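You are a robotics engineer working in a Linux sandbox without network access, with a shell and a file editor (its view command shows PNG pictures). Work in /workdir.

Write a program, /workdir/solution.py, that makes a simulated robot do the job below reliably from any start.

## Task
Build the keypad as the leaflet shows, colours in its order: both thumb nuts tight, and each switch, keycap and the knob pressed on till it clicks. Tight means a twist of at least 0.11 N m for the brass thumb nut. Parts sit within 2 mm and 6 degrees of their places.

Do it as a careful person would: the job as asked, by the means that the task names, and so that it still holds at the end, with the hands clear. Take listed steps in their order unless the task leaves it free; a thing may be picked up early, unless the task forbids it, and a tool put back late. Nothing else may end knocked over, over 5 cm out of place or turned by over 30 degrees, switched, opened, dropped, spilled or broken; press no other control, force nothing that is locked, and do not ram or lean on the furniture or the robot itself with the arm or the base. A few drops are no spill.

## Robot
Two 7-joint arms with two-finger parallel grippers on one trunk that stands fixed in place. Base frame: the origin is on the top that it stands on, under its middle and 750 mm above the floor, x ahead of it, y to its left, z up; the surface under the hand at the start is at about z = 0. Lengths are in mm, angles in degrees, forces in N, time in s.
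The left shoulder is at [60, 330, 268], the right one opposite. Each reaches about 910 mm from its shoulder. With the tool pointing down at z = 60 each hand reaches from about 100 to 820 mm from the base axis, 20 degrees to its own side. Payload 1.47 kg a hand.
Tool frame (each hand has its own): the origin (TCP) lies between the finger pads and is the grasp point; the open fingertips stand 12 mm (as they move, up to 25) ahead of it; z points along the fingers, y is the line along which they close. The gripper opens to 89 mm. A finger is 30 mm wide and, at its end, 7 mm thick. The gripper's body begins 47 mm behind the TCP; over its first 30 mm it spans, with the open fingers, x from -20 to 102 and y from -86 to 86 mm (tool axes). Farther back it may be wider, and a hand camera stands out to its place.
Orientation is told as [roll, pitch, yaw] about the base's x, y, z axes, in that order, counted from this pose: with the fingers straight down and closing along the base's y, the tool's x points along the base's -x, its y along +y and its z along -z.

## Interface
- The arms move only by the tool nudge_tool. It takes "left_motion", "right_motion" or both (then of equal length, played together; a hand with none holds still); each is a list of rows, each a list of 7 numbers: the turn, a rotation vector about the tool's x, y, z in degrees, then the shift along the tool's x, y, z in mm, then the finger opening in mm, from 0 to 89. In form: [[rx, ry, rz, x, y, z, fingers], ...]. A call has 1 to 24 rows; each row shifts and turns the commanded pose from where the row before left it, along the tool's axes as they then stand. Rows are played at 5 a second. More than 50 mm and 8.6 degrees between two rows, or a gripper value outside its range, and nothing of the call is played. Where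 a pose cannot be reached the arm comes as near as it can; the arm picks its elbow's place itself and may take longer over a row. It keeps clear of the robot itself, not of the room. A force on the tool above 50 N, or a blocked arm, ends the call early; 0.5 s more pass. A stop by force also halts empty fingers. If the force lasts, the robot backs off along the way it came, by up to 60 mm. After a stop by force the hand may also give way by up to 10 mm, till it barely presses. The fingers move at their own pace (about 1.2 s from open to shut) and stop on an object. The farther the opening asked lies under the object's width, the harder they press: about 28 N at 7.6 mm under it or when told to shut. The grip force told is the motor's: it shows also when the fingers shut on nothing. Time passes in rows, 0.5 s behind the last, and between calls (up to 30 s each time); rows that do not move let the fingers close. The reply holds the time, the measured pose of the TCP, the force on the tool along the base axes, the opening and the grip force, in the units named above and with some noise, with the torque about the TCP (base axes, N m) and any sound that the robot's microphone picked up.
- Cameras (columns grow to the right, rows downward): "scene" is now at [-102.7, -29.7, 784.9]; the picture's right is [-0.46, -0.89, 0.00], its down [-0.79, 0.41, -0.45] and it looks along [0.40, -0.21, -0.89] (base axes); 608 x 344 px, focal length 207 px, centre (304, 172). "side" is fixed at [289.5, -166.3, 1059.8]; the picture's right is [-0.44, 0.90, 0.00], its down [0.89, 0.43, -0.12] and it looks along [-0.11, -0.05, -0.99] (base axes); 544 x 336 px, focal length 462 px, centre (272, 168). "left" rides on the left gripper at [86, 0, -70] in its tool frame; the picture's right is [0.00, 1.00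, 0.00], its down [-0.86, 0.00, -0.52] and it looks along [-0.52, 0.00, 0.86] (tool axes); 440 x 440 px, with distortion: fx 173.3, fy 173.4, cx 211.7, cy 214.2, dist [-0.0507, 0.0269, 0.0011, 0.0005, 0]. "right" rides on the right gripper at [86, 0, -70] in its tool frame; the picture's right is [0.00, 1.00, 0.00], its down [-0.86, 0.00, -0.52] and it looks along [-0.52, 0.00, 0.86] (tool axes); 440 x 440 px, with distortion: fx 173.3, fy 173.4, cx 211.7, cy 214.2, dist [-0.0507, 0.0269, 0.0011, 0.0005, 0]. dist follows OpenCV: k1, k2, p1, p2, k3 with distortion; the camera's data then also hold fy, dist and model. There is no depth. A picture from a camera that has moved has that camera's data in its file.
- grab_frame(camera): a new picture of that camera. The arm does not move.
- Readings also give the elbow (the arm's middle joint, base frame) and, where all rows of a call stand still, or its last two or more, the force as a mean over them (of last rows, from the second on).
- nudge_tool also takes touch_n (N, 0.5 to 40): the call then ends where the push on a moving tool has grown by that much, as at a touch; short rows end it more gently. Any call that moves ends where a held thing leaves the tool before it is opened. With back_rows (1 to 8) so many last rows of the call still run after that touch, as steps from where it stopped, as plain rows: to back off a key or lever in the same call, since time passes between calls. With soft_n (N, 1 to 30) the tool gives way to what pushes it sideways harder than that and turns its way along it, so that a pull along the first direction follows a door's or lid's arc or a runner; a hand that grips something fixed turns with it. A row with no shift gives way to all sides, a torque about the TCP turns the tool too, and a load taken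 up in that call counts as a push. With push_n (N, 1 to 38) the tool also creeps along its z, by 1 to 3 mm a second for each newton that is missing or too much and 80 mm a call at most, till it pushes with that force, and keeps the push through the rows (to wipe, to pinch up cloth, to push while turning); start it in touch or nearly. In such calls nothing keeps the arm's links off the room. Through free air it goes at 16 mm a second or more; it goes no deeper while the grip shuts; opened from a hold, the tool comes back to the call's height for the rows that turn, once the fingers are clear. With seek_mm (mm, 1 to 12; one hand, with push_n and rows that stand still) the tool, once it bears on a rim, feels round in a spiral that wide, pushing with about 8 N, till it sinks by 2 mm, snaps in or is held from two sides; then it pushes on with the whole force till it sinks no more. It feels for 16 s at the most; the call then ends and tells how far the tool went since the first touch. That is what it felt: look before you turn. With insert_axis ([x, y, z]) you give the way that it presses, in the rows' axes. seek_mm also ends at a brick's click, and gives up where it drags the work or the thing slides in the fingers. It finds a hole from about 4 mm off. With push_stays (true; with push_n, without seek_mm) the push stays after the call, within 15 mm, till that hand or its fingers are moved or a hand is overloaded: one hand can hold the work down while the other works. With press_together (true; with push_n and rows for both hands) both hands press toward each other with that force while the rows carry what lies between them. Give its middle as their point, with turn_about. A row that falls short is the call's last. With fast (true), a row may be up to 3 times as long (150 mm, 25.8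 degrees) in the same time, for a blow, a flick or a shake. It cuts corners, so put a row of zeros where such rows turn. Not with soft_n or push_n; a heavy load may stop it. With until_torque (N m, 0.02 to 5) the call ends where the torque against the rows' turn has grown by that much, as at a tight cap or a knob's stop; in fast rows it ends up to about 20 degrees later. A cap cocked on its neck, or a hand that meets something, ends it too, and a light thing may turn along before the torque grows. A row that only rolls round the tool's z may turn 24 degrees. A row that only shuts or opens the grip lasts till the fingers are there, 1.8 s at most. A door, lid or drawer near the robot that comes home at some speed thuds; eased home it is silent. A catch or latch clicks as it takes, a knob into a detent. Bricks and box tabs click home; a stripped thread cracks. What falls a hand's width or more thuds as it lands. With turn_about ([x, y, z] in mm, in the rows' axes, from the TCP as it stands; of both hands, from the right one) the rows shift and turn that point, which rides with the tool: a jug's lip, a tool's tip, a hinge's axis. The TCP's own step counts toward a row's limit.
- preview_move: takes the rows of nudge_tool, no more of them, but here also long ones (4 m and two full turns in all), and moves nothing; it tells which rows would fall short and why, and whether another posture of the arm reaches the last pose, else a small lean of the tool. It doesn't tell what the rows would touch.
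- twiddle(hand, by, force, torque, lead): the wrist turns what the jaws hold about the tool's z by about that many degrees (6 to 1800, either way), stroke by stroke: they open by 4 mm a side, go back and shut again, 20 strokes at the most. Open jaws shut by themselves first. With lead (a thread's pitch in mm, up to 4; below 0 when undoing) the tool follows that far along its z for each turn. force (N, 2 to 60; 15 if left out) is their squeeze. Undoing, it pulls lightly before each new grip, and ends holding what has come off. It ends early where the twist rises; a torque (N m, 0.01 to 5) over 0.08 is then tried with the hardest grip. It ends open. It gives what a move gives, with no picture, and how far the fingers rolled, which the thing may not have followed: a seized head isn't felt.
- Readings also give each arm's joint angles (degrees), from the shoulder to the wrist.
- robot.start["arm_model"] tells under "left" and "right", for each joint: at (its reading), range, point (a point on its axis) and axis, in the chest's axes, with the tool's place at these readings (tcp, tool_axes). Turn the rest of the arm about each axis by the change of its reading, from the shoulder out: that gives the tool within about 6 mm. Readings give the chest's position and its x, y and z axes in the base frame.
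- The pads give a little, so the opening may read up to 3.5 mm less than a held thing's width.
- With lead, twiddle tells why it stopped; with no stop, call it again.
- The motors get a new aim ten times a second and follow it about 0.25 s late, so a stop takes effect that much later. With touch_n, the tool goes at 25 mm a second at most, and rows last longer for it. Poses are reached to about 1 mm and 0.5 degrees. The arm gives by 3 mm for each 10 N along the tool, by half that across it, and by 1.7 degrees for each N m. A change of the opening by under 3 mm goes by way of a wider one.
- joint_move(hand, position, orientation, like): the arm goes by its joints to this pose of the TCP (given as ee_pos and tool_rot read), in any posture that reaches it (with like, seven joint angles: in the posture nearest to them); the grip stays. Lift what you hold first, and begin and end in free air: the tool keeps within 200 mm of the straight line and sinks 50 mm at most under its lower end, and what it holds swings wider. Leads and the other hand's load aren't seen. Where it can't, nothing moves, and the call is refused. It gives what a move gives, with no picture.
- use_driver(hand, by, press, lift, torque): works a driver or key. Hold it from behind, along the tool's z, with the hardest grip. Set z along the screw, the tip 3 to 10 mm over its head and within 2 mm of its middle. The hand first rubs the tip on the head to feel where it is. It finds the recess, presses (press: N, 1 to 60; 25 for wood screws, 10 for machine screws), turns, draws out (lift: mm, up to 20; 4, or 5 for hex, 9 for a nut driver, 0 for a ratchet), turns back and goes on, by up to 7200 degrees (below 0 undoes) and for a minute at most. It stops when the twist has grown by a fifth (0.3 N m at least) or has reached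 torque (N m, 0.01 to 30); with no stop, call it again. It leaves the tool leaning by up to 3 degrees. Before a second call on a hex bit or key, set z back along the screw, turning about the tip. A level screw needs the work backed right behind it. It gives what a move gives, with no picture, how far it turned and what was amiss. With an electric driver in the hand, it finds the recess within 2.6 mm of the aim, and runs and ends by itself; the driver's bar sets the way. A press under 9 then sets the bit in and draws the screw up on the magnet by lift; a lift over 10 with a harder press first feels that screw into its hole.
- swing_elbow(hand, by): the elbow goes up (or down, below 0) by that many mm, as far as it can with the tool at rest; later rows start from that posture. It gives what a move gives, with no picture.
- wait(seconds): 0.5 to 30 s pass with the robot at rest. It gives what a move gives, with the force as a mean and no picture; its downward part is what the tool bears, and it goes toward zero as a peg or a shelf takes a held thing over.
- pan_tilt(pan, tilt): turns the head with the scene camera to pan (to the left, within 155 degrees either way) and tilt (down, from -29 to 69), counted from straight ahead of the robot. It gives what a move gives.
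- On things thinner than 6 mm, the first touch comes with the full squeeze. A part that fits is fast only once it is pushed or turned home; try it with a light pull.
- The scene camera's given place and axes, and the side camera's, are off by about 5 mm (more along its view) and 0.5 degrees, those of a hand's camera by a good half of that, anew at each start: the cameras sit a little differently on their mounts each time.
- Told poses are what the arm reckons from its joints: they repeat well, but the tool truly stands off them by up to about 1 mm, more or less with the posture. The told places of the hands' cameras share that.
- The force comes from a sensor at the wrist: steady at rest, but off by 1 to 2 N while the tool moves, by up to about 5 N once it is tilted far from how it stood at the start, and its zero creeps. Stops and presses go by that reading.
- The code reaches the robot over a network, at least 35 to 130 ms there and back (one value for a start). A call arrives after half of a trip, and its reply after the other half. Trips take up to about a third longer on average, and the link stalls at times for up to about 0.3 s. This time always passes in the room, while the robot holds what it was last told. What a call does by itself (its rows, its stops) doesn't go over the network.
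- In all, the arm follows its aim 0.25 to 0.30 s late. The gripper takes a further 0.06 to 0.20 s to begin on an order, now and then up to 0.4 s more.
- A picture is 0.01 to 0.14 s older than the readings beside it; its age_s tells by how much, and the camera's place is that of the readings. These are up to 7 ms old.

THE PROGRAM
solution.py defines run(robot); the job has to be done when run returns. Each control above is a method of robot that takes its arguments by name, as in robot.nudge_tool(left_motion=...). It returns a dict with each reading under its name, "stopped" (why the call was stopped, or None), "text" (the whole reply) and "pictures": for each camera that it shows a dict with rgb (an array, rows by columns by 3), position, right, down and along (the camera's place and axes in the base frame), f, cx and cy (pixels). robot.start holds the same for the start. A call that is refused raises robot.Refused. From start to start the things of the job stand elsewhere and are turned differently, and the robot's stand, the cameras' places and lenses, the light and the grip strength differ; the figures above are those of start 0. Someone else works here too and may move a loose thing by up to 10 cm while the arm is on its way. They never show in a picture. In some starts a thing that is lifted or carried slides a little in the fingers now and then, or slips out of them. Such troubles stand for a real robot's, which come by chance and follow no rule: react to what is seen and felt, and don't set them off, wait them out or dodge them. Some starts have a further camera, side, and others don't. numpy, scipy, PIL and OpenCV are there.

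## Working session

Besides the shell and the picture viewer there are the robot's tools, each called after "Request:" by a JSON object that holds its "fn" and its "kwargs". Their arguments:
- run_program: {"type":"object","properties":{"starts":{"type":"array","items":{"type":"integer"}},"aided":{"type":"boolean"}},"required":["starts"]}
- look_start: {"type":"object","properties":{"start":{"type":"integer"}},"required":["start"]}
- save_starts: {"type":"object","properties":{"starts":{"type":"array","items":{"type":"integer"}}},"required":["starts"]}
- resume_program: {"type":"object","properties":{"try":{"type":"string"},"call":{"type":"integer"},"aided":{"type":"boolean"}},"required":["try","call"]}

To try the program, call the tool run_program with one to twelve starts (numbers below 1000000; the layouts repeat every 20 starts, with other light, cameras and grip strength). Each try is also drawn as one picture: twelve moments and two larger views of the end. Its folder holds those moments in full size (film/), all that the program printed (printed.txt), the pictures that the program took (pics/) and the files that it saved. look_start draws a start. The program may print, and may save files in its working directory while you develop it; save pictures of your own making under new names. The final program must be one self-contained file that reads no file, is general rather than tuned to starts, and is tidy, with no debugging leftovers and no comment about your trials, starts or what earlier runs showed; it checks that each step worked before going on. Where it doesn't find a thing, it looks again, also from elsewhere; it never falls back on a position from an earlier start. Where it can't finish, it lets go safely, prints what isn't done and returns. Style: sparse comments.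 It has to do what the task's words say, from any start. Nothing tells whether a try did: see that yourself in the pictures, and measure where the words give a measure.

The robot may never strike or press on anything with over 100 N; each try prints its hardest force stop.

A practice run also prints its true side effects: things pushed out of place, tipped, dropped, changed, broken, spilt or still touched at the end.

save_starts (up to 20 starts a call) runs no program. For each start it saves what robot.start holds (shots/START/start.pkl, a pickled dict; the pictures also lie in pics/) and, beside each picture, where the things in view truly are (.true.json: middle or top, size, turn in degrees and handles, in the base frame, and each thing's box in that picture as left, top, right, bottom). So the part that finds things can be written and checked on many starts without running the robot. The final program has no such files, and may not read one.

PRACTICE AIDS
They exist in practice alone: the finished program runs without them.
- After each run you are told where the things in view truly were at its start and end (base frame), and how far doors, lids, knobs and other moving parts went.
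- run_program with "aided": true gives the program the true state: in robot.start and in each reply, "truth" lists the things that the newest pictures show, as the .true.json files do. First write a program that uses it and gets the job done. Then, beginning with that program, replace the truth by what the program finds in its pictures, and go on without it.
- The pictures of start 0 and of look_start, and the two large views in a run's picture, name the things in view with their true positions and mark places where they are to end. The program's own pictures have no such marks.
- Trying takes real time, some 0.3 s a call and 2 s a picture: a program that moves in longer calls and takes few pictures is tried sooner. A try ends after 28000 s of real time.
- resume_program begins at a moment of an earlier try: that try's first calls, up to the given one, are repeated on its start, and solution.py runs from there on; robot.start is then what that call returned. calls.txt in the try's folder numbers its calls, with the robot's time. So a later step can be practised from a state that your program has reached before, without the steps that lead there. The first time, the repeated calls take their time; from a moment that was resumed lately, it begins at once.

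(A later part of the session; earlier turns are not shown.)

```bash
cd /workdir && ls && wc -l src/*.py && cat src/e_job.py
```

```text
__pycache__
build.sh
ed.py
exp
fake.py
kin.py
lg.sh
lg1.sh
meas.py
mk.sh
mkcases.py
mkcases2.py
mkcases3.py
pics
runs
shots
solution.py
src
src_0223
src_024
src_025
src_026
src_027
start0
t1.py
t10.py
t11.py
t12.py
t13.py
t14.py
t15.py
t16.py
t17.py
t18.py
t19.py
t2.py
t20.py
t21.py
t22.py
t23.py
t24.py
t25.py
t26.py
t27.py
t28.py
t29.py
t3.py
t30.py
t31.py
t32.py
t33.py
t34.py
t35.py
t36.py
t37.py
t38.py
t39.py
t4.py
t40.py
t41.py
t42.py
t43.py
t44.py
t45.py
t46.py
t5.py
t6.py
t7.py
t8.py
t9.py
tmp
tools.py
tr.sh
vt.py
  340 src/a_arm.py
  263 src/b_view.py
  333 src/c_parts.py
  313 src/d_bench.py
  516 src/e_job.py
    7 src/f_run.py
 1772 total


# ---------------------------------------------------------------- gripping

BOARD_TOP, PLATE_TOP, STUD_TOP = 25.6, 30.6, 40.
# Width in the fingers, fingertips above its foot, its foot when home, and the top of what it goes on.
Fit = namedtuple('Fit', 'width rise home entry')
FITS = {'switch': Fit(13.5, 7.5, 25.7, PLATE_TOP), 'keycap': Fit(17.6, 4, 37, 41),
        'nut': Fit(15.5, 4, 35.5, STUD_TOP), 'knob': Fit(20.8, 6, 31.6, 45)}
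FINGER = np.array([[x * half, y, z] for x in np.linspace(-1, 1, 7)
                   for half, y, z in ((13, 0, 0), (13, 7, 0), (16, 0, -4), (16, 8, -4), (16, 11, -12), (16, 17, -30))])
# The point lies between the fingertips. A grip that is not direct only serves to set the part down better.
Grip = namedtuple('Grip', 'cost point rot width span opening direct leeway', defaults=[4.5])
TIGHT = .11


def lies_home(body, base, top):
    misses = [body.at(x, 0, 0) - at_height(base.at(x, 0, 0), top) for x in (-STUD, STUD)]
    return body.match > .45 and np.all(np.abs(misses) < [2.5, 2.5, 5])


def unrolled(body, by):
    """A long part's axes, with its roll lessened by up to that angle; the fingers will take up the rest."""
    roll = np.degrees(np.arctan2(body.rot[2, 1], body.rot[2, 2]))
    return body.rot @ turn([-np.clip(roll, -by, by), 0, 0])


def board_grips(board):
    """The thin board is taken by its encoder or, where there is no room for that, aslant by the shaft."""
    grips = [Grip(cost + 4 * by, board.at(ENCODER, 0, 1.2), unrolled(board, by) @ upright(yaw), 12, 12.5, 26, True)
             for (yaw, cost), by in product(((0, 0), (180, 60), (90, 90), (-90, 90)), (5, 10, 15))]
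    for yaw, pitch in product((90, -90), (0, 20, -20, 36, -36, 50, -50)):
        rot = board.rot @ upright(yaw) @ turn([0, pitch, 0])
        grips.append(Grip(400 + abs(pitch), board.at(ENCODER, 0, 6.5 + abs(pitch) / 7.5), rot, 6, 12.5, 22, False))
    return grips


def plate_grips(plate):
    """The plate is taken across, with most of it under the camera; else the fingers' corners pinch a web between two holes."""
    grips = [Grip(.5 * abs(x - 10) + 80 * (x < 0) + 60 - opening + 8 * (by - 4), plate.pos + rot @ [-x, 0, 5.3 + .3 * by], rot,
                  WIDTH * np.cos(np.radians(by)), WIDTH, opening, by == 4)
             for by in (4, 16, 28) for rot in (unrolled(plate, by) @ upright(yaw) for yaw in (0, 180)) if by < plate.tilt + 5
             for x, opening in product((0, -20, 20, -40, 40, -55, 55, -70, 70), (60, 52))]
    for web, yaw, pitch in product(HOLES[2:5] + 9.5, (90, -90), (25, -25, 38, -38, 52, -52)):
        rot, (across, deep, _) = plate.rot @ upright(yaw) @ turn([0, pitch, 0]), 7 * spin(abs(pitch))[:, 0]
        point = plate.at(web, 0, 0) + rot @ [np.copysign(16.4 - across, pitch), 0, deep - .4]
        grips.append(Grip(350 + 3 * abs(web), point, rot, 5, 6, 12, False))
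    return grips


def laid(held, shelf):
    """Tool pose that brings a long part onto a shelf; a steep lean is left to the part rather than to the tool."""
    rot = shelf.rot @ held.rot.T
    if tilt_of(-rot[:, 2]) > 21:
        rot = upright(heading(rot[:, 1]) - 90)
    return shelf.pos - rot @ held.pos, rot


def upright_grips(part, detour):
    """Keys are held square and off centre, so that the fingers will stay clear of the key that was set before."""
    shape, fit, grips = part.shape, FITS[part.shape.kind], []
    foot = part.at(0, 0, fit.rise - shape.height / 2)
    for angle, offset, gap in product(range(0, 360, 15), (0, 6, -6, 9, -9), (11, 6)):
        rot = upright(part.yaw + angle)
        span = shape.width * (1 if shape.round else abs(spin(angle)[0]).sum())
        direct = offset == 0 if shape.round else offset != 0 and angle % 90 == 0
        cost = 2 * abs(offset) + 3 * (offset < 0) + 2 * (11 - gap) + (0 if direct else detour + 2 * (span - shape.width))
        grips.append(Grip(cost, foot + offset * rot[:, 0], rot, fit.width, span, span + gap, direct))
    return grips


def lean_of(axis):
    """Pitch of the tool that would stand this axis, given in the tool's axes, upright."""
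    return np.degrees(np.arctan2(axis[0], -axis[2]))


def rough_grips(part):
    """Wide grips from any side, only to get a part to a free place."""
    width, grips = part.shape.width, []
    for yaw, pitch, offset, gap in product(range(0, 360, 30), (0, 9, -9, 22, -22, 38), (0, 4, -4, 8, -8, 12, -12, 15, -15), (20, 13)):
        rot = upright(yaw) @ turn([0, pitch, 0])
        grips.append(Grip(2 * abs(offset) + abs(pitch) + 20 - gap, part.pos + rot @ [offset, 0, 3], rot, 11, width + 9, width + gap, False, 7))
    return grips


def tipped_grips(part):
    """Grips across the part's axis, to stand it up."""
    axis, width, grips = part.rot[:, 2], part.shape.width, []
    sides = [side for side in part.rot.T[:2] if abs(side[2]) < .6]
    if part.shape.round:
        sides = [spin(yaw)[:, 1] for yaw in ([heading(axis)] if part.tilt < 165 else range(0, 180, 30))]
    for side, sign, pitch, offset, gap in product(sides, (1, -1), (0, -12, 12, -21, 21), (0, -6, 6), (12, 7)):
        down = side * side[2] - UP
        down /= norm(down)
        rot = np.column_stack([np.cross(sign * side, down), sign * side, down]) @ turn([0, pitch, 0])
        lean = lean_of(axis @ rot)
        cost = 2 * abs(lean - np.clip(lean, -20, 60)) + .3 * abs(pitch) + .3 * abs(lean) + 2 * abs(offset) + 2 * (12 - gap)
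        grips.append(Grip(cost, part.pos + rot @ [offset, 0, 3], rot, width, width + gap - 4, width + gap, False))
    return grips


class Job:
    def __init__(self, robot):
        self.robot = robot
        self.hand = Hand(robot, 'right')
        self.bench = Bench(robot, self.hand)
        self.held = self.source = self.board = self.shelf = None
        self.bumps, self.mishaps = [], Counter()
        self.lost = self.overturned = False

    def plan(self, body, grips, goal=lambda grip, held: []):
        """The best grip that is clear of obstacles and lets the arm reach the goal: (grip, body in the tool), posture."""
        options = []
        for grip in grips:
            rot, local = grip.rot, FINGER + [0, grip.opening / 2, 0]
            sweep = grip.point + np.vstack([local * [1, share, 1] for share in (1, -1, .5, -.5, 0)]) @ rot.T
            fingers, lack = sweep[:2 * len(local)], max(0, np.max(self.bench.height_at(sweep) + 1.2 - sweep[:, 2]))
            if lack < grip.leeway:
                pos = grip.point + (lack / rot[2, 2] - tip_ahead(grip.width)) * rot[:, 2]
                held = body.within(Body(pos, rot))
                clutter = self.bench.clutter_at(fingers[fingers[:, 2] < 24 - lack])
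                bumps = sum(norm(pos - place) < 8 and abs(rot[:, 1] @ way) > .93 for place, way in self.bumps)
                cost = grip.cost + 10 * lack + 300 * clutter.max(initial=0) + 8 * clutter.sum() + 200 * bumps
                poses = [(pos, rot), (pos - 45 * rot[:, 2], rot), *goal(grip, held)]
                options.append((cost, poses, grip.opening, (grip, held)))
        return self.hand.choose(options)

    def take(self, body, plan, stayed, outline):
        """Go over the grip, make sure that the thing still lies there, and lift it."""
        hand = self.hand
        (grip, held), flipped = plan
        pos, rot = held.tool_for(body.pos, body.rot)
        if not 0 <= hand.opening - grip.opening < 2:
            hand.grip(grip.opening)
        hand.travel(pos - 45 * rot[:, 2], rot, flipped)
        if not stayed(self.bench.snap()):
            raise Trouble('it has moved')
        pos, rot = held.tool_for(body.pos, body.rot)
        hand.line(pos - 20 * rot[:, 2], rot, step=14)
        if not hand.line(pos, rot, step=5, touch_n=4) and norm(hand.pos - pos) > 2:
            self.bumps.append((pos, rot[:, 1]))
            if not hand.stopped:
                hand.refused.append((pos, rot))
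            hand.line(hand.aim - 30 * rot[:, 2])
            raise Trouble('the fingers did not get down to it')
        held.pos += (pos - hand.pos) @ rot * [1, 0, 1]
        hand.grip(0)
        if not grip.width - 2.5 < hand.width < grip.span + 2:
            self.bumps.append((pos, rot[:, 1]))
            hand.grip(grip.opening)
            raise Trouble('the fingers did not get it')
        side = held.rot[:, abs(held.rot[1]).argmax()]
        held.rot = turn(np.degrees(np.cross(side, [0, side[1], 0]))) @ held.rot
        self.held, self.source = held, body
        hand.carry(held.pos + outline @ held.rot.T)
        self.bench.forget(body)
        hand.rise(max(TRAVEL_Z, hand.pos[2] + 50))

    def part_with(self):
        self.held = None
        self.hand.carry(None)

    def release(self, gap=9):
        self.part_with()
        self.hand.grip(self.hand.width + gap)

    def in_hand(self, edges=None, tint=None):
        return Body(self.hand.pos + self.hand.rot @ self.held.pos, self.hand.rot @ self.held.rot, edges, tint)

    def free_pose(self):
        """Tool pose that stands the held small part on a free place, as upright as the arm allows."""
        hand, held, options = self.hand, self.held, []
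        lean, fingers = lean_of(held.rot[:, 2]), FINGER + [0, 0, tip_ahead(hand.width)]
        for (cost, place), yaw, share in product(self.bench.free_places(hand.pos), range(0, 360, 30), (1, .8, 0)):
            rot = upright(yaw) @ turn([0, share * np.clip(lean, -20, 60), 0])
            lowest = min((fingers @ rot[2]).min(), rot[2] @ held.pos - self.source.shape.depth(rot @ held.rot))
            pos = at_height(place - rot @ held.pos, MAT_Z + .5 - lowest)
            body = hand.hull(pos, rot)[0]
            if np.min(body[:, 2] - self.bench.height_at(body)) > 12:
                options.append((cost + 4 * (1 - share) * abs(lean), [(pos, rot), (pos + 55 * UP, rot)], None, (pos, rot)))
        return hand.choose(options)[0]

    def set_down(self):
        """Put a long part on its shelf, a small one on a free place."""
        hand = self.hand
        pos, rot = self.free_pose() if isinstance(self.source, Part) else laid(self.held, self.shelf)
        hand.travel(pos + 55 * UP, rot)
        hand.line(pos + 12 * UP, rot, step=5, touch_n=7)
        hand.line(pos, rot, step=3, touch_n=3)
        self.note_loose()
        self.release()
        hand.line(hand.aim - 25 * rot[:, 2] + 10 * UP, step=12)
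        hand.rise()

    def note_loose(self):
        """Remember where to look first for what is leaving the fingers."""
        if isinstance(self.source, Part):
            self.bench.expect(self.source.shape, self.in_hand().pos)
        else:
            self.bench.high_views = []

    # ------------------------------------------------------------ board and plate

    def plan_long(self, body, grips, goal):
        """How to take a long part: straight to its goal or, if it lies badly, to a shelf in front of the case."""
        case, askew = self.bench.case, self.bench.on_case(body)

        def poses(grip, held):
            pos, rot = goal(held) if grip.direct and not askew else laid(held, shelf)
            return [(pos, rot), (pos + 45 * UP, rot)]

        for x, yaw in product((0, -125, 125, -200), (0, 180)):
            shelf = Body(at_height(case.at(x, -90, 0), MAT_Z + 2), spin(body.yaw - wrap(body.yaw - case.yaw, 180) + yaw))
            with suppress(Trouble):
                plan = self.plan(body, grips, poses)
                self.shelf = body if plan[0][0].direct and not askew else shelf
                return plan
        raise Trouble('the fingers cannot get at it')

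    def lay(self, finder, grips, base, top, thick):
        """Put the board or the plate over the studs, onto the base."""
        hand, bench = self.hand, self.bench
        body, views = bench.locate_long(finder)
        if lies_home(body, base, top):
            return body
        bench.scan(views, body.pos, 130, body)

        def over_studs(held, z=top, x=0., y=0.):
            return held.tool_for(at_height(base.at(x, y, 0), z), spin(base.yaw))

        plan = (_, held), flipped = self.plan_long(body, grips(body), over_studs)
        if self.shelf is body:
            bench.sight(base, *over_studs(held, 60), flipped)
        self.take(body, plan, lambda view: bench.refit(body, views, view), box_edges(0, 0, LENGTH + 4, WIDTH + 4, -thick, 20)[:, :3])
        if self.shelf is not body:
            raise Trouble('it lay badly and is first put in front of the case')
        while hand.room(hand.pos, hand.rot) < 5 and hand.pos[2] < 200:
            hand.rise(hand.pos[2] + 40)
        hand.travel(*over_studs(self.held, 65))
        carried = self.in_hand(body.edges, body.tint)
        fit_edges([carried], [bench.snap()], (5, 3, 2, 1.5), .1 * np.r_[1, 1, 1, 1 - abs(base.rot[:2, 0]), 1])
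        if carried.match < .5 or abs(carried.pos[2] - 65) > 3:
            raise Trouble('it has slid in the fingers')
        self.held, start = carried.within(hand), STUD_TOP + thick + 3
        for x, y in sorted(product(.7 * np.arange(-3, 4), .6 * np.arange(-2, 3)), key=lambda shift: np.hypot(shift[0], 1.3 * shift[1])):
            hand.line(*over_studs(self.held, start + 3, x, y), step=8)
            hand.line(*over_studs(self.held, top, x, y), step=2, touch_n=3)
            if self.in_hand().pos[2] < STUD_TOP - 5.5:
                break
        else:
            raise Trouble('it would not go over the studs')
        self.release(12)
        hand.rise()
        body.pos, body.rot = at_height(base.pos, top), base.rot
        if not lies_home(bench.measure([body])[0], base, top):
            bench.high_views = []
            raise Trouble('it does not lie flat on the case')
        return body

    def mount_board(self):
        self.board = self.lay(find_board, board_grips, self.bench.case, BOARD_TOP, BOARD_THICK)
        self.bench.tops[ENCODER] = 46

    def mount_plate(self):
        plate = self.lay(find_plate, plate_grips, self.board, PLATE_TOP, PLATE_THICK)
        self.bench.keypad = Body(at_height(plate.pos, PLATE_TOP), spin(plate.yaw), PLATE_EDGES)

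    # ------------------------------------------------------------ the small parts

    def pose_over(self, held, x, foot, shape):
        """Tool pose that brings a held part over a place of the row, the fingers' overhang toward the knob."""
        keypad = self.bench.keypad
        rot = keypad.rot @ upright(180 * (held.pos[0] < 3))
        return at_height(keypad.at(x, 0, 0), foot + shape.height / 2) - rot @ held.pos, rot

    def clear_keypad(self, shape):
        """If the part that was lost lies on the keypad or close beside it, move it to a free place."""
        bench, place = self.bench, self.bench.stray()
        if place is not None:
            bench.expect(shape, place)
            if bench.keypad.covers(place - 9 * bench.keypad.rot[:, 1], 244, 100) and self.mishaps['cleared'] < 4:
                self.mishaps['cleared'] += 1
                part = Part(shape, place, np.eye(3))
                self.take(part, self.plan(part, rough_grips(part)), lambda view: True, shape.points[::8])
                self.set_down()
        self.lost = False

    def plan_part(self, part, x, detours):
        """How to take a small part: to its place, else to stand it up, else just to get it into the open."""
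        if part.credit > .3 or detours % 2:
            with suppress(Trouble):
                grips = upright_grips(part, 70 + 60 * detours) if part.tilt < 8 else tipped_grips(part)
                return self.plan(part, grips, lambda grip, held: [self.pose_over(held, x, 35, part.shape)] * grip.direct)
        return self.plan(part, rough_grips(part))

    def fetch(self, name, x):
        """Get a part into the fingers; one that lies tipped or hemmed in is first stood on a free place."""
        bench = self.bench
        if self.lost:
            self.clear_keypad(SHAPES[name])
        bench.portray_keypad()
        for detours in range(6):
            part, views = bench.find(name)
            if self.overturned and part.tilt < 8:
                part.rot = part.rot @ turn([180, 0, 0])
            plan = self.plan_part(part, x, detours)
            self.take(part, plan, lambda view: part.credit < .3 or bench.confirm(part, views, view), part.shape.points[::8])
            self.overturned = False
            bench.portrait.hide(part.pos + 14 * Patch.BALL)
            if plan[0][0].direct:
                return
            self.set_down()
        raise Trouble('it would not stand upright')

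    def slide_in(self, views):
        """How far from its place between the fingers the held part shows in these pictures."""
        held = self.held
        patches = [Patch(view, view.pos + view.rot @ held.pos, self.bench.mat, 22) for view in views]

        def cost(shift):
            return sum(Part(self.source.shape, view.pos + view.rot @ (held.pos + [shift, 0, 0]), view.rot @ held.rot).rate([patch]).cost
                       for view, patch in zip(views, patches))

        return min(np.arange(-8, 8.1, .5), key=cost)

    def bring(self, name, x):
        """Fetch a part and hold it over its place, as measured from there."""
        hand, shape = self.hand, SHAPES[name]
        self.fetch(name, x)
        pos, rot = self.pose_over(self.held, x, 62, shape)
        aside, views = pos - 70 * rot[:, 0], []
        front = aside - 60 * self.bench.keypad.rot[:, 1]
        if hand.strain(front, rot, hand.flipped) < 100:
            with suppress(Trouble):
                hand.travel(front, rot)  # it is carried over the open mat, not behind the keypad
        for place in (aside, pos):
            if place is pos or hand.strain(place, rot, hand.flipped) < np.inf:
                hand.travel(place, rot)
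                views.append(self.bench.snap())
        if self.mishaps['slid'] < 3 and abs(self.slide_in(views)) > 2.2:
            self.mishaps['slid'] += 1
            raise Trouble('it has slid in the fingers')
        self.bench.track_keypad(views, x if shape.kind in ('switch', 'nut') else None)
        hand.line(*self.pose_over(self.held, x, FITS[shape.kind].entry + 3, shape), step=7)
        hand.sounds.clear()

    def foot_height(self):
        return self.in_hand().pos[2] - self.source.shape.height / 2

    @property
    def clicked(self):
        return self.hand.sounds.count('snap') > self.hand.sounds.count('pop')

    def insert(self, x, again=False):
        """Lower the held part softly into its place."""
        hand, shape = self.hand, self.source.shape
        home = FITS[shape.kind].home

        def entered():
            return self.clicked or self.foot_height() < home + 3.2

        if shape.kind == 'keycap' and not again:
            # A keycap that latches while it is gripped can lever its switch out, so it is only set on the stem.
            hand.line(at_height(hand.aim, self.pose_over(self.held, x, home + 1, shape)[0][2]), step=1.5, soft_n=2)
            if entered():
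                return
        hand.push({'switch': 6, 'knob': 8}.get(shape.kind, 4 + 2 * again), 12)
        for _ in range(2):
            if not entered() and shape.kind != 'keycap':
                hand.push(9, 8, seek_mm=3)
        done = entered()
        hand.push(1, 3)
        if not done:
            self.mishaps['stuck'] += 1
            self.overturned = shape.round and self.mishaps['stuck'] % 3 == 0
            raise Trouble('it would not go in')

    def press(self, held, x, shape):
        """Press on a part with the shut fingers till it clicks."""
        hand = self.hand
        pos, rot = self.pose_over(held, x, 0, shape)
        hand.grip(0)
        for force in (12, 15):
            if not self.clicked and (force == 12 or not hand.sounds):
                hand.sync()
                hand.line(at_height(pos, FITS[shape.kind].home + shape.height + 4 + tip_ahead(0)), rot, step=8)
                hand.push(4, 5)
                hand.push(force, 6)
                hand.push(1, 4)
                hand.line(hand.aim + 8 * UP)

    def snap_on(self, name, x):
        """Set a switch, a keycap or the knob and press it on. If no click comes, lift it a little and begin again."""
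        hand, shape = self.hand, SHAPES[name]
        self.bring(name, x)
        held, outline, fit = self.held, hand.load, FITS[shape.kind]
        for tries in range(4):
            self.insert(x, tries > 0)
            self.release()
            hand.line(hand.aim + (shape.height + 3) * UP, step=10)
            if not self.clicked:
                self.press(held, x, shape)
            if self.clicked:
                self.bench.tops[x] = fit.home + shape.height
                self.bench.loose.remove(name)
                return hand.rise()
            hand.grip(shape.width + 9)
            hand.sync()
            hand.line(*self.pose_over(held, x, fit.home + .5, shape), step=5, touch_n=4)
            self.held = held
            hand.carry(outline)
            hand.grip(0)
            hand.line(*self.pose_over(held, x, fit.home + 5, shape), step=2)
        raise Trouble('it did not click')

    def tighten(self):
        """Turn the seated nut on in small steps; gives the greatest twist that it took, in N m."""
        hand = self.hand
        hand.grip(26)
        hand.roll_to(min(hand.joints[6], 60))
        hand.stay(2)
        idle, twist = hand.twist, 0
        hand.grip(0)
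        for _ in range(10):
            hand.roll_to(hand.joints[6] + 8)
            twist = max(twist, round(abs(hand.twist - idle), 3))
            if twist > .15:
                break
        return twist

    def screw_on(self, x):
        """Run a thumb nut down its stud in long strokes of the wrist, then tighten it."""
        hand, shape = self.hand, SHAPES['brass nut']
        self.bring(shape.name, x)
        self.insert(x)
        if self.foot_height() < PLATE_TOP + 2.2:
            self.overturned = True
            raise Trouble('it is upside down')
        held, outline = self.held, hand.load
        self.part_with()
        lowest, twists = self.pose_over(held, x, PLATE_TOP, shape)[0][2], [0]
        for _ in range(14):
            turned = hand.roll_to(168, until_torque=.08)
            if 'torque' in hand.stopped:
                twists.append(self.tighten())
                if max(twists) > TIGHT + .025 or max(twists) >= TIGHT and len(twists) > 4:
                    break
            hand.grip(26)
            hand.line(at_height(hand.aim, max(lowest, hand.aim[2] - turned / 360)))
            hand.roll_to(-168)
            hand.grip(0)
        if max(twists) < TIGHT and hand.line(hand.aim + 12 * UP, step=2, touch_n=4):
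            self.held = held
            hand.carry(outline)
            raise Trouble('it did not take the thread')
        hand.grip(26)
        hand.rise()
        if max(twists) < TIGHT:
            raise Stuck('it does not get tight')
        self.bench.loose.remove(shape.name)

    # ------------------------------------------------------------ the whole job

    def recover(self):
        """Lift the hand and put down what it holds."""
        hand = self.hand
        hand.sync()
        if self.held:
            hand.least_width = 0
            hand.grip(0)
            if hand.width < 1:
                self.note_loose()
                self.part_with()
                self.lost = isinstance(self.source, Part)
        hand.rise()
        if self.held:
            self.set_down()

    def attempt(self, title, step, *arguments):
        self.mishaps.clear()
        self.hand.refused.clear()
        for _ in range(12):
            try:
                self.recover()
                return step(*arguments)
            except (Trouble, Slipped, self.robot.Refused) as error:
                print(f'{title}: {error}')
        raise Stuck('it went wrong too often')

    def build(self):
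        """Take the leaflet's steps in their order; gives those that are not done."""
        steps = [('the circuit board', self.mount_board), ('the plate', self.mount_plate),
                 ('the first thumb nut', self.screw_on, -STUD), ('the second thumb nut', self.screw_on, STUD)]
        keys = [('the switches, the keycaps and the knob',)]
        try:
            Hand(self.robot, 'left').park()
            self.attempt('finding the case', self.bench.explore)
            order = self.attempt('reading the leaflet', self.bench.read_leaflet)
            parts = [(f'{colour} {kind}', x) for kind in ('switch', 'keycap') for colour, x in zip(order, HOLES)]
            steps, keys = steps + [(f'the {name}', self.snap_on, name, x) for name, x in (*parts, ('black knob', ENCODER))], []
            while steps:
                self.attempt(*steps[0])
                del steps[0]
        except Stuck as error:
            print(f'Giving up: {error}')
        return [step[0] for step in steps + keys]

    def withdraw(self):
        for _ in range(3):
            with suppress(Trouble, self.robot.Refused):
                self.recover()
                return self.hand.rise(200)
        if self.held:
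            self.hand.line(at_height(self.hand.aim, tip_ahead(0) + 3), step=4, touch_n=3)
            self.release()
            self.hand.rise(200)
```

```bash
cd /workdir && cat src/a_arm.py
```

```text
"""Builds the keypad with the right hand and its camera. Lengths in mm, angles in degrees."""
from collections import Counter, namedtuple
from contextlib import suppress
from itertools import permutations, product

import cv2
import numpy as np
from scipy.ndimage import median_filter
from scipy.optimize import least_squares
from scipy.spatial.transform import Rotation

UP = np.array([0., 0., 1.])
TOOL_DOWN = np.diag([-1., 1., -1.])
TRAVEL_Z = 90.


class Trouble(Exception):
    """A step that went wrong and can be tried again."""


class Slipped(Exception):
    """What was held has left the fingers, or all but."""


class Stuck(Exception):
    """A step that cannot be done."""


def turn(vector):
    return cv2.Rodrigues(np.radians(np.array(vector, float)))[0]


def turn_of(matrix):
    return Rotation.from_matrix(matrix).as_rotvec(degrees=True)


def spin(yaw):
    return turn([0, 0, yaw])


def upright(yaw):
    return spin(yaw) @ TOOL_DOWN


def heading(vector):
    return np.degrees(np.arctan2(vector[1], vector[0]))


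def tilt_of(vector):
    return np.degrees(np.arccos(np.clip(vector[2], -1, 1)))


def wrap(angle, period=360):
    return (angle + period / 2) % period - period / 2


def norm(vector):
    return np.linalg.norm(vector, axis=-1)


def at_height(point, z):
    return np.array([point[0], point[1], z])


def tip_ahead(opening):
    """How far the fingertips stand ahead of the TCP."""
    return np.sqrt(55 ** 2 - (opening / 2 - 9) ** 2) - 29.9


# ---------------------------------------------------------------- the arm

class Chain:
    """Kinematics of one arm, to choose postures and to foresee joint moves."""

    def __init__(self, model, origin, axes):
        self.axes = np.array(model['axis']) @ axes
        self.axes /= norm(self.axes)[:, None]
        self.points = np.array(model['point']) @ axes + origin
        self.tcp = np.array(model['tcp']) @ axes + origin
        self.tool = (np.array(model['tool_axes']) @ axes).T
        self.rest = np.array(model['at'])
        self.low, self.high = np.array(model['range']).T
        self.shoulder = self.points[0]

    def forward(self, joints):
        rot, shift, points, axes = np.eye(3), np.zeros(3), [], []
        for axis, point, angle in zip(self.axes, self.points, joints - self.rest):
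            points.append(rot @ point + shift)
            axes.append(rot @ axis)
            rot = rot @ turn(axis * angle)
            shift = points[-1] - rot @ point
        return rot @ self.tcp + shift, rot @ self.tool, np.array(points), np.array(axes)

    def solve(self, pos, rot, like):
        low, high = self.low + 5, self.high - 5
        stiff = np.array([.3, .03, .3, .03, .6, .03, .003]) ** 2
        joints = np.clip(like, low, high)
        for i in range(40):
            tcp, tool, points, axes = self.forward(joints)
            miss = np.r_[pos - tcp, 3.5 * turn_of(rot @ tool.T)]
            if i > 15 and norm(miss) < .5:
                return joints
            jac = np.vstack([np.radians(np.cross(axes, tcp - points).T), 3.5 * axes.T])
            pull = stiff * (i < 15)
            free = np.ones(7, bool)
            for _ in range(2):
                part = jac * free
                step = np.linalg.solve(part.T @ part + np.diag(pull + .01), part.T @ miss + free * pull * (like - joints))
                free &= ~((joints <= low) & (step < 0) | (joints >= high) & (step > 0))
            joints = np.clip(joints + step * min(1, 25 / (abs(step).max() + 1e-9)), low, high)
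        return None

    def needs_flip(self, pos, rot):
        """Close to the shoulder the tool only points down with the wrist folded over."""
        return norm((pos - 247 * rot[:, 2] - self.shoulder)[:2]) < 226

    def posture(self, pos, rot, flipped):
        """Joint angles for a pose and how strained they are; None where it is out of reach."""
        wrist = (pos - 247 * rot[:, 2] - self.shoulder)[:2]
        bearing = heading(wrist)
        roll = wrap(bearing + 90 - heading(rot[:, 1]) + (30 if flipped else 180))
        like = np.array([bearing, -15, 0, 145, 155 * flipped, 40 - 80 * flipped, np.clip(roll, -150, 150)])
        if flipped and bearing > -50 and norm(wrist) > 185:
            like[:3] += [-55, 27, 55]  # with the elbow out, the shoulder does not spin round as the hand goes down
        joints = self.solve(pos, rot, like)
        if joints is None or (joints[4] > 90) != flipped:
            return None, np.inf
        room = np.minimum(joints - self.low, self.high - joints)
        return joints, np.maximum(0, [30, 20, 20, 8, 15, 20, 35] - room).sum() + .2 * abs(joints[4] - like[4])


class Hand:
    WRIST = np.array([[102, y, z] for y in (-30, 30) for z in (-50, -90)]
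                     + [[x, y, z] for x, y in ((45, 0), (-45, 0), (0, 55), (0, -55)) for z in (-85, -250)], float)

    def __init__(self, robot, side):
        start = robot.start
        self.robot, self.side = robot, side
        self.chain = Chain(start['arm_model'][side], np.array(start['chest position']), np.array(start['chest axes']))
        self.wall = None
        self.carry(None)
        self.sounds, self.refused = [], []
        self.read(start)
        self.sync()
        self.opening = min(self.width, 89.)

    def read(self, reply):
        key = self.side + '_'
        self.pos = np.array(reply[key + 'ee_pos'], float)
        self.rot = Rotation.from_euler('xyz', reply[key + 'tool_rot'], degrees=True).as_matrix() @ TOOL_DOWN
        self.twist = reply[key + 'torque'][2]
        self.width = reply[key + 'gripper_width']
        self.joints = np.array(reply[key + 'joint angles'], float)
        self.stopped = reply.get('stopped') or ''
        for line in reply['text'].split('\n'):
            if line.startswith('heard:'):
                self.sounds += line[6:].replace(',', ' ').split()
        if self.least_width and (self.width < self.least_width or 'left the tool' in self.stopped):
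            self.least_width = 0
            raise Slipped('it slipped in the fingers')

    def carry(self, outline):
        """Note what the fingers hold, as points in the tool's axes."""
        self.load, self.least_width = outline, 0 if outline is None else min(8, .7 * self.width)

    def sync(self):
        """Take the measured pose as the commanded one."""
        self.aim, self.aim_rot = self.pos, self.rot

    @property
    def flipped(self):
        return bool(abs(self.joints[4]) > 90)

    def follow(self, poses, **options):
        """One call through the poses; each row makes up for the rounding of those before it."""
        rows, aim, aim_rot = [], self.aim, self.aim_rot
        for pos, rot in poses:
            step = np.round(np.r_[turn_of(aim_rot.T @ rot), (pos - aim) @ aim_rot], 1)
            aim, aim_rot = aim + aim_rot @ step[3:], aim_rot @ turn(step[:3])
            rows.append([float(value) for value in (*step, self.opening)])
        self.read(self.robot.nudge_tool(**{self.side + '_motion': rows}, **options))
        self.aim, self.aim_rot = aim, aim_rot
        if self.stopped or 'push_n' in options or norm(aim - self.pos) > 6:
            self.sync()

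    def stay(self, count, **options):
        self.follow([(self.aim, self.aim_rot)] * count, **options)

    def grip(self, opening):
        self.opening = opening
        self.stay(1)

    def push(self, force, count, **options):
        self.stay(count, push_n=force, **(options or {'soft_n': 1}))

    def line(self, pos, rot=None, step=25., **options):
        """Straight move; tells whether the tool got there."""
        shift, twist = pos - self.aim, np.zeros(3) if rot is None else turn_of(self.aim_rot.T @ rot)
        count = int(max(norm(shift) / step, norm(twist) / 8)) + 1
        poses = [(self.aim + share * shift, self.aim_rot @ turn(share * twist)) for share in np.arange(1, count + 1) / count]
        for i in range(0, count, 24):
            self.follow(poses[i:i + 24], **options)
            if self.stopped:
                return False
        return norm(self.pos - pos) < 3

    def roll_to(self, angle, **options):
        """Turn the last joint to an angle; gives the size of that turn."""
        by = angle - self.joints[6]
        self.follow([(self.aim, self.aim_rot @ spin(part)) for part in np.linspace(0, by, int(abs(by) / 23.8) + 2)[1:]], **options)
        return by

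    def rise(self, z=TRAVEL_Z):
        for _ in range(3):
            if self.pos[2] < z - 6:
                self.line(at_height(self.aim, z))

    def hull(self, pos, rot, opening=None):
        """Outer points of the hand's body, and of its fingertips with what they hold."""
        opening = self.opening if opening is None else opening
        signs, tip = np.array(list(product((-1, 1), (-1, 1), (1,)))), tip_ahead(opening)
        body = np.vstack([self.WRIST, signs * [16, 41 + opening / 2, tip - 59]])
        body = ((body + body[:, None]) / 2)[np.triu_indices(len(body))]
        tips = np.vstack([signs * [15, 7 + opening / 2, tip], *([] if self.load is None else [self.load])])
        return pos + body @ rot.T, pos + tips @ rot.T

    def room(self, pos, rot, opening=None):
        """Least distance of the hand and its load from the leaflet, the robot's stands and things on the table."""
        body, tips = self.hull(pos, rot, opening)
        x, y, _ = np.vstack(self.hull(pos, rot, 89)).T  # the robot guards its shoulders as if the fingers were open
        gaps = [body[:, 2] - 26, np.hypot(x - self.chain.shoulder[0], abs(y) - abs(self.chain.shoulder[1])) - 64]
        x, y, z = np.vstack([body, tips]).T
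        gaps.append(np.hypot(x, y) - np.where(abs(z - 92) < 30, 74, 52))
        if self.wall is not None:
            gaps.append(np.max([.866 * (self.wall[0] - x) + .5 * z, z - 235, np.minimum(y - self.wall[1], z - 45)], 0))
        return min(gap.min() for gap in gaps)

    def lowest(self, pos, rot):
        return np.vstack(self.hull(pos, rot))[:, 2].min()

    def strain(self, pos, rot, flipped, opening=None):
        """Cost of standing at a pose; infinite where the hand can't be."""
        room = self.room(pos, rot, opening)
        to_other_arm = norm((pos - self.chain.shoulder * [1, -1, 1])[:2])
        if room < 1 or pos[0] < 30 or to_other_arm < (245 if flipped else 175) or self.chain.needs_flip(pos, rot) and not flipped:
            return np.inf
        joints, strain = self.chain.posture(pos, rot, flipped)
        strain += 150 * sum(norm(pos - place) < 20 and norm(rot - way).max() < .08 for place, way in self.refused)
        return strain if joints is None else strain + 2 * max(0, 15 - room) + .03 * abs(joints - self.joints).max()

    def choose(self, options):
        """The cheapest of (cost, poses, opening, result), and the wrist posture that serves all its poses."""
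        least, choice = np.inf, None
        for cost, poses, opening, result in sorted(options, key=lambda option: option[0]):
            for flipped in (False, True) if self.load is None else (self.flipped,):
                total = cost + 40 * (flipped != self.flipped)
                for pos, rot in poses:
                    if total < least:
                        total += self.strain(pos, rot, flipped, opening)
                if total < least:
                    least, choice = total, (result, flipped)
        if choice is None:
            raise Trouble('the arm cannot get there')
        return choice

    def swing(self, pos, rot, joints):
        angles = Rotation.from_matrix(rot @ TOOL_DOWN).as_euler('xyz', degrees=True)
        self.read(self.robot.joint_move(hand=self.side, position=[float(v) for v in pos],
                                        orientation=[float(v) for v in angles], like=[float(v) for v in joints]))
        self.aim, self.aim_rot = np.array(pos, float), rot
        if self.stopped or norm(self.pos - pos) > 6:
            self.sync()
        if norm(self.pos - pos) > 6:
            raise Trouble('the arm was stopped on its way')

    def is_clear(self, path):
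        rooms, lows = np.array([(self.room(*pose), self.lowest(*pose)) for pose in path]).T
        return rooms.min() > min(15, rooms[0] - 2, rooms[-1] - 2) and lows.min() > min(60, lows[0] - 3, lows[-1] - 3)

    def glide(self, pos, rot):
        """Straight move, if the present posture can follow it with room to spare; tells whether the tool got there."""
        shift, twist, joints = pos - self.pos, turn_of(self.rot.T @ rot), self.joints
        shares = np.linspace(0, 1, int(max(norm(shift) / 20, norm(twist) / 10)) + 3)
        path = [(self.pos + share * shift, self.rot @ turn(share * twist)) for share in shares]
        for pose in path[1:]:
            before, joints = joints, self.chain.solve(*pose, joints)
            if joints is None or abs(joints - before).max() > 35 or (abs(joints[4]) > 90) != self.flipped:
                return False
        return self.is_clear(path) and self.line(pos, rot) and norm(turn_of(self.rot.T @ rot)) < 2

    def hop(self, pos, rot, depth=0):
        """Move in the present posture: by the joints, else straight, else by way of a place with more room."""
        joints, _ = self.chain.posture(pos, rot, self.flipped)
        if joints is None:
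            raise Trouble('a place is out of reach')
        path = [self.chain.forward(self.joints + (joints - self.joints) * t)[:2] for t in np.linspace(0, 1, 13)]
        if self.is_clear(path):
            with suppress(self.robot.Refused):
                return self.swing(pos, rot, joints)
        if self.glide(pos, rot):
            return None
        middle, way = (self.pos + pos) / 2, path[6][1]
        for lift, out in product((10, 50, 110, 180), (0, 25, -25, 50, -50, 100)):
            via = middle + [out, 0, lift]
            if depth < 3 and self.room(via, way) > 22 and self.strain(via, way, self.flipped) < np.inf:
                self.hop(via, way, depth + 1)
                return self.hop(pos, rot, depth + 1)
        raise Trouble('no free way for the arm')

    def travel(self, pos, rot, flipped=None):
        pos = np.array(pos, float)
        flipped = self.flipped if flipped is None else flipped
        for lift in (0, 80, 120):
            try:
                self.rise(self.pos[2] + lift)
                if flipped != self.flipped:
                    self.fold(flipped)
                return self.hop(pos, rot)
            except Trouble as error:
                failure = error
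        self.refused.append((pos, rot))
        raise failure

    def fold(self, flipped):
        """Change the wrist's posture high above the work, where its wide swing is harmless."""
        for reach, z in ((215, 310), (250, 340), (290, 380)):
            pos, rot = at_height(self.chain.shoulder, z) + [reach, 0, 0], upright(90)
            joints, _ = self.chain.posture(pos, rot, flipped)
            with suppress(self.robot.Refused):
                self.hop(pos, rot)
                return self.swing(pos, rot, joints)
        raise Trouble('the wrist would not change its posture')

    def park(self):
        """Draw an idle arm in and swing it to its own side."""
        self.rise(380)
        start = heading(self.aim - self.chain.shoulder)
        rot = spin(-start) @ self.aim_rot
        for bearing in np.linspace(start, np.copysign(50, self.chain.shoulder[1]), 3):
            self.line(at_height(self.chain.shoulder, 380) + spin(bearing) @ [300, 0, 0], spin(bearing) @ rot, step=45)
```

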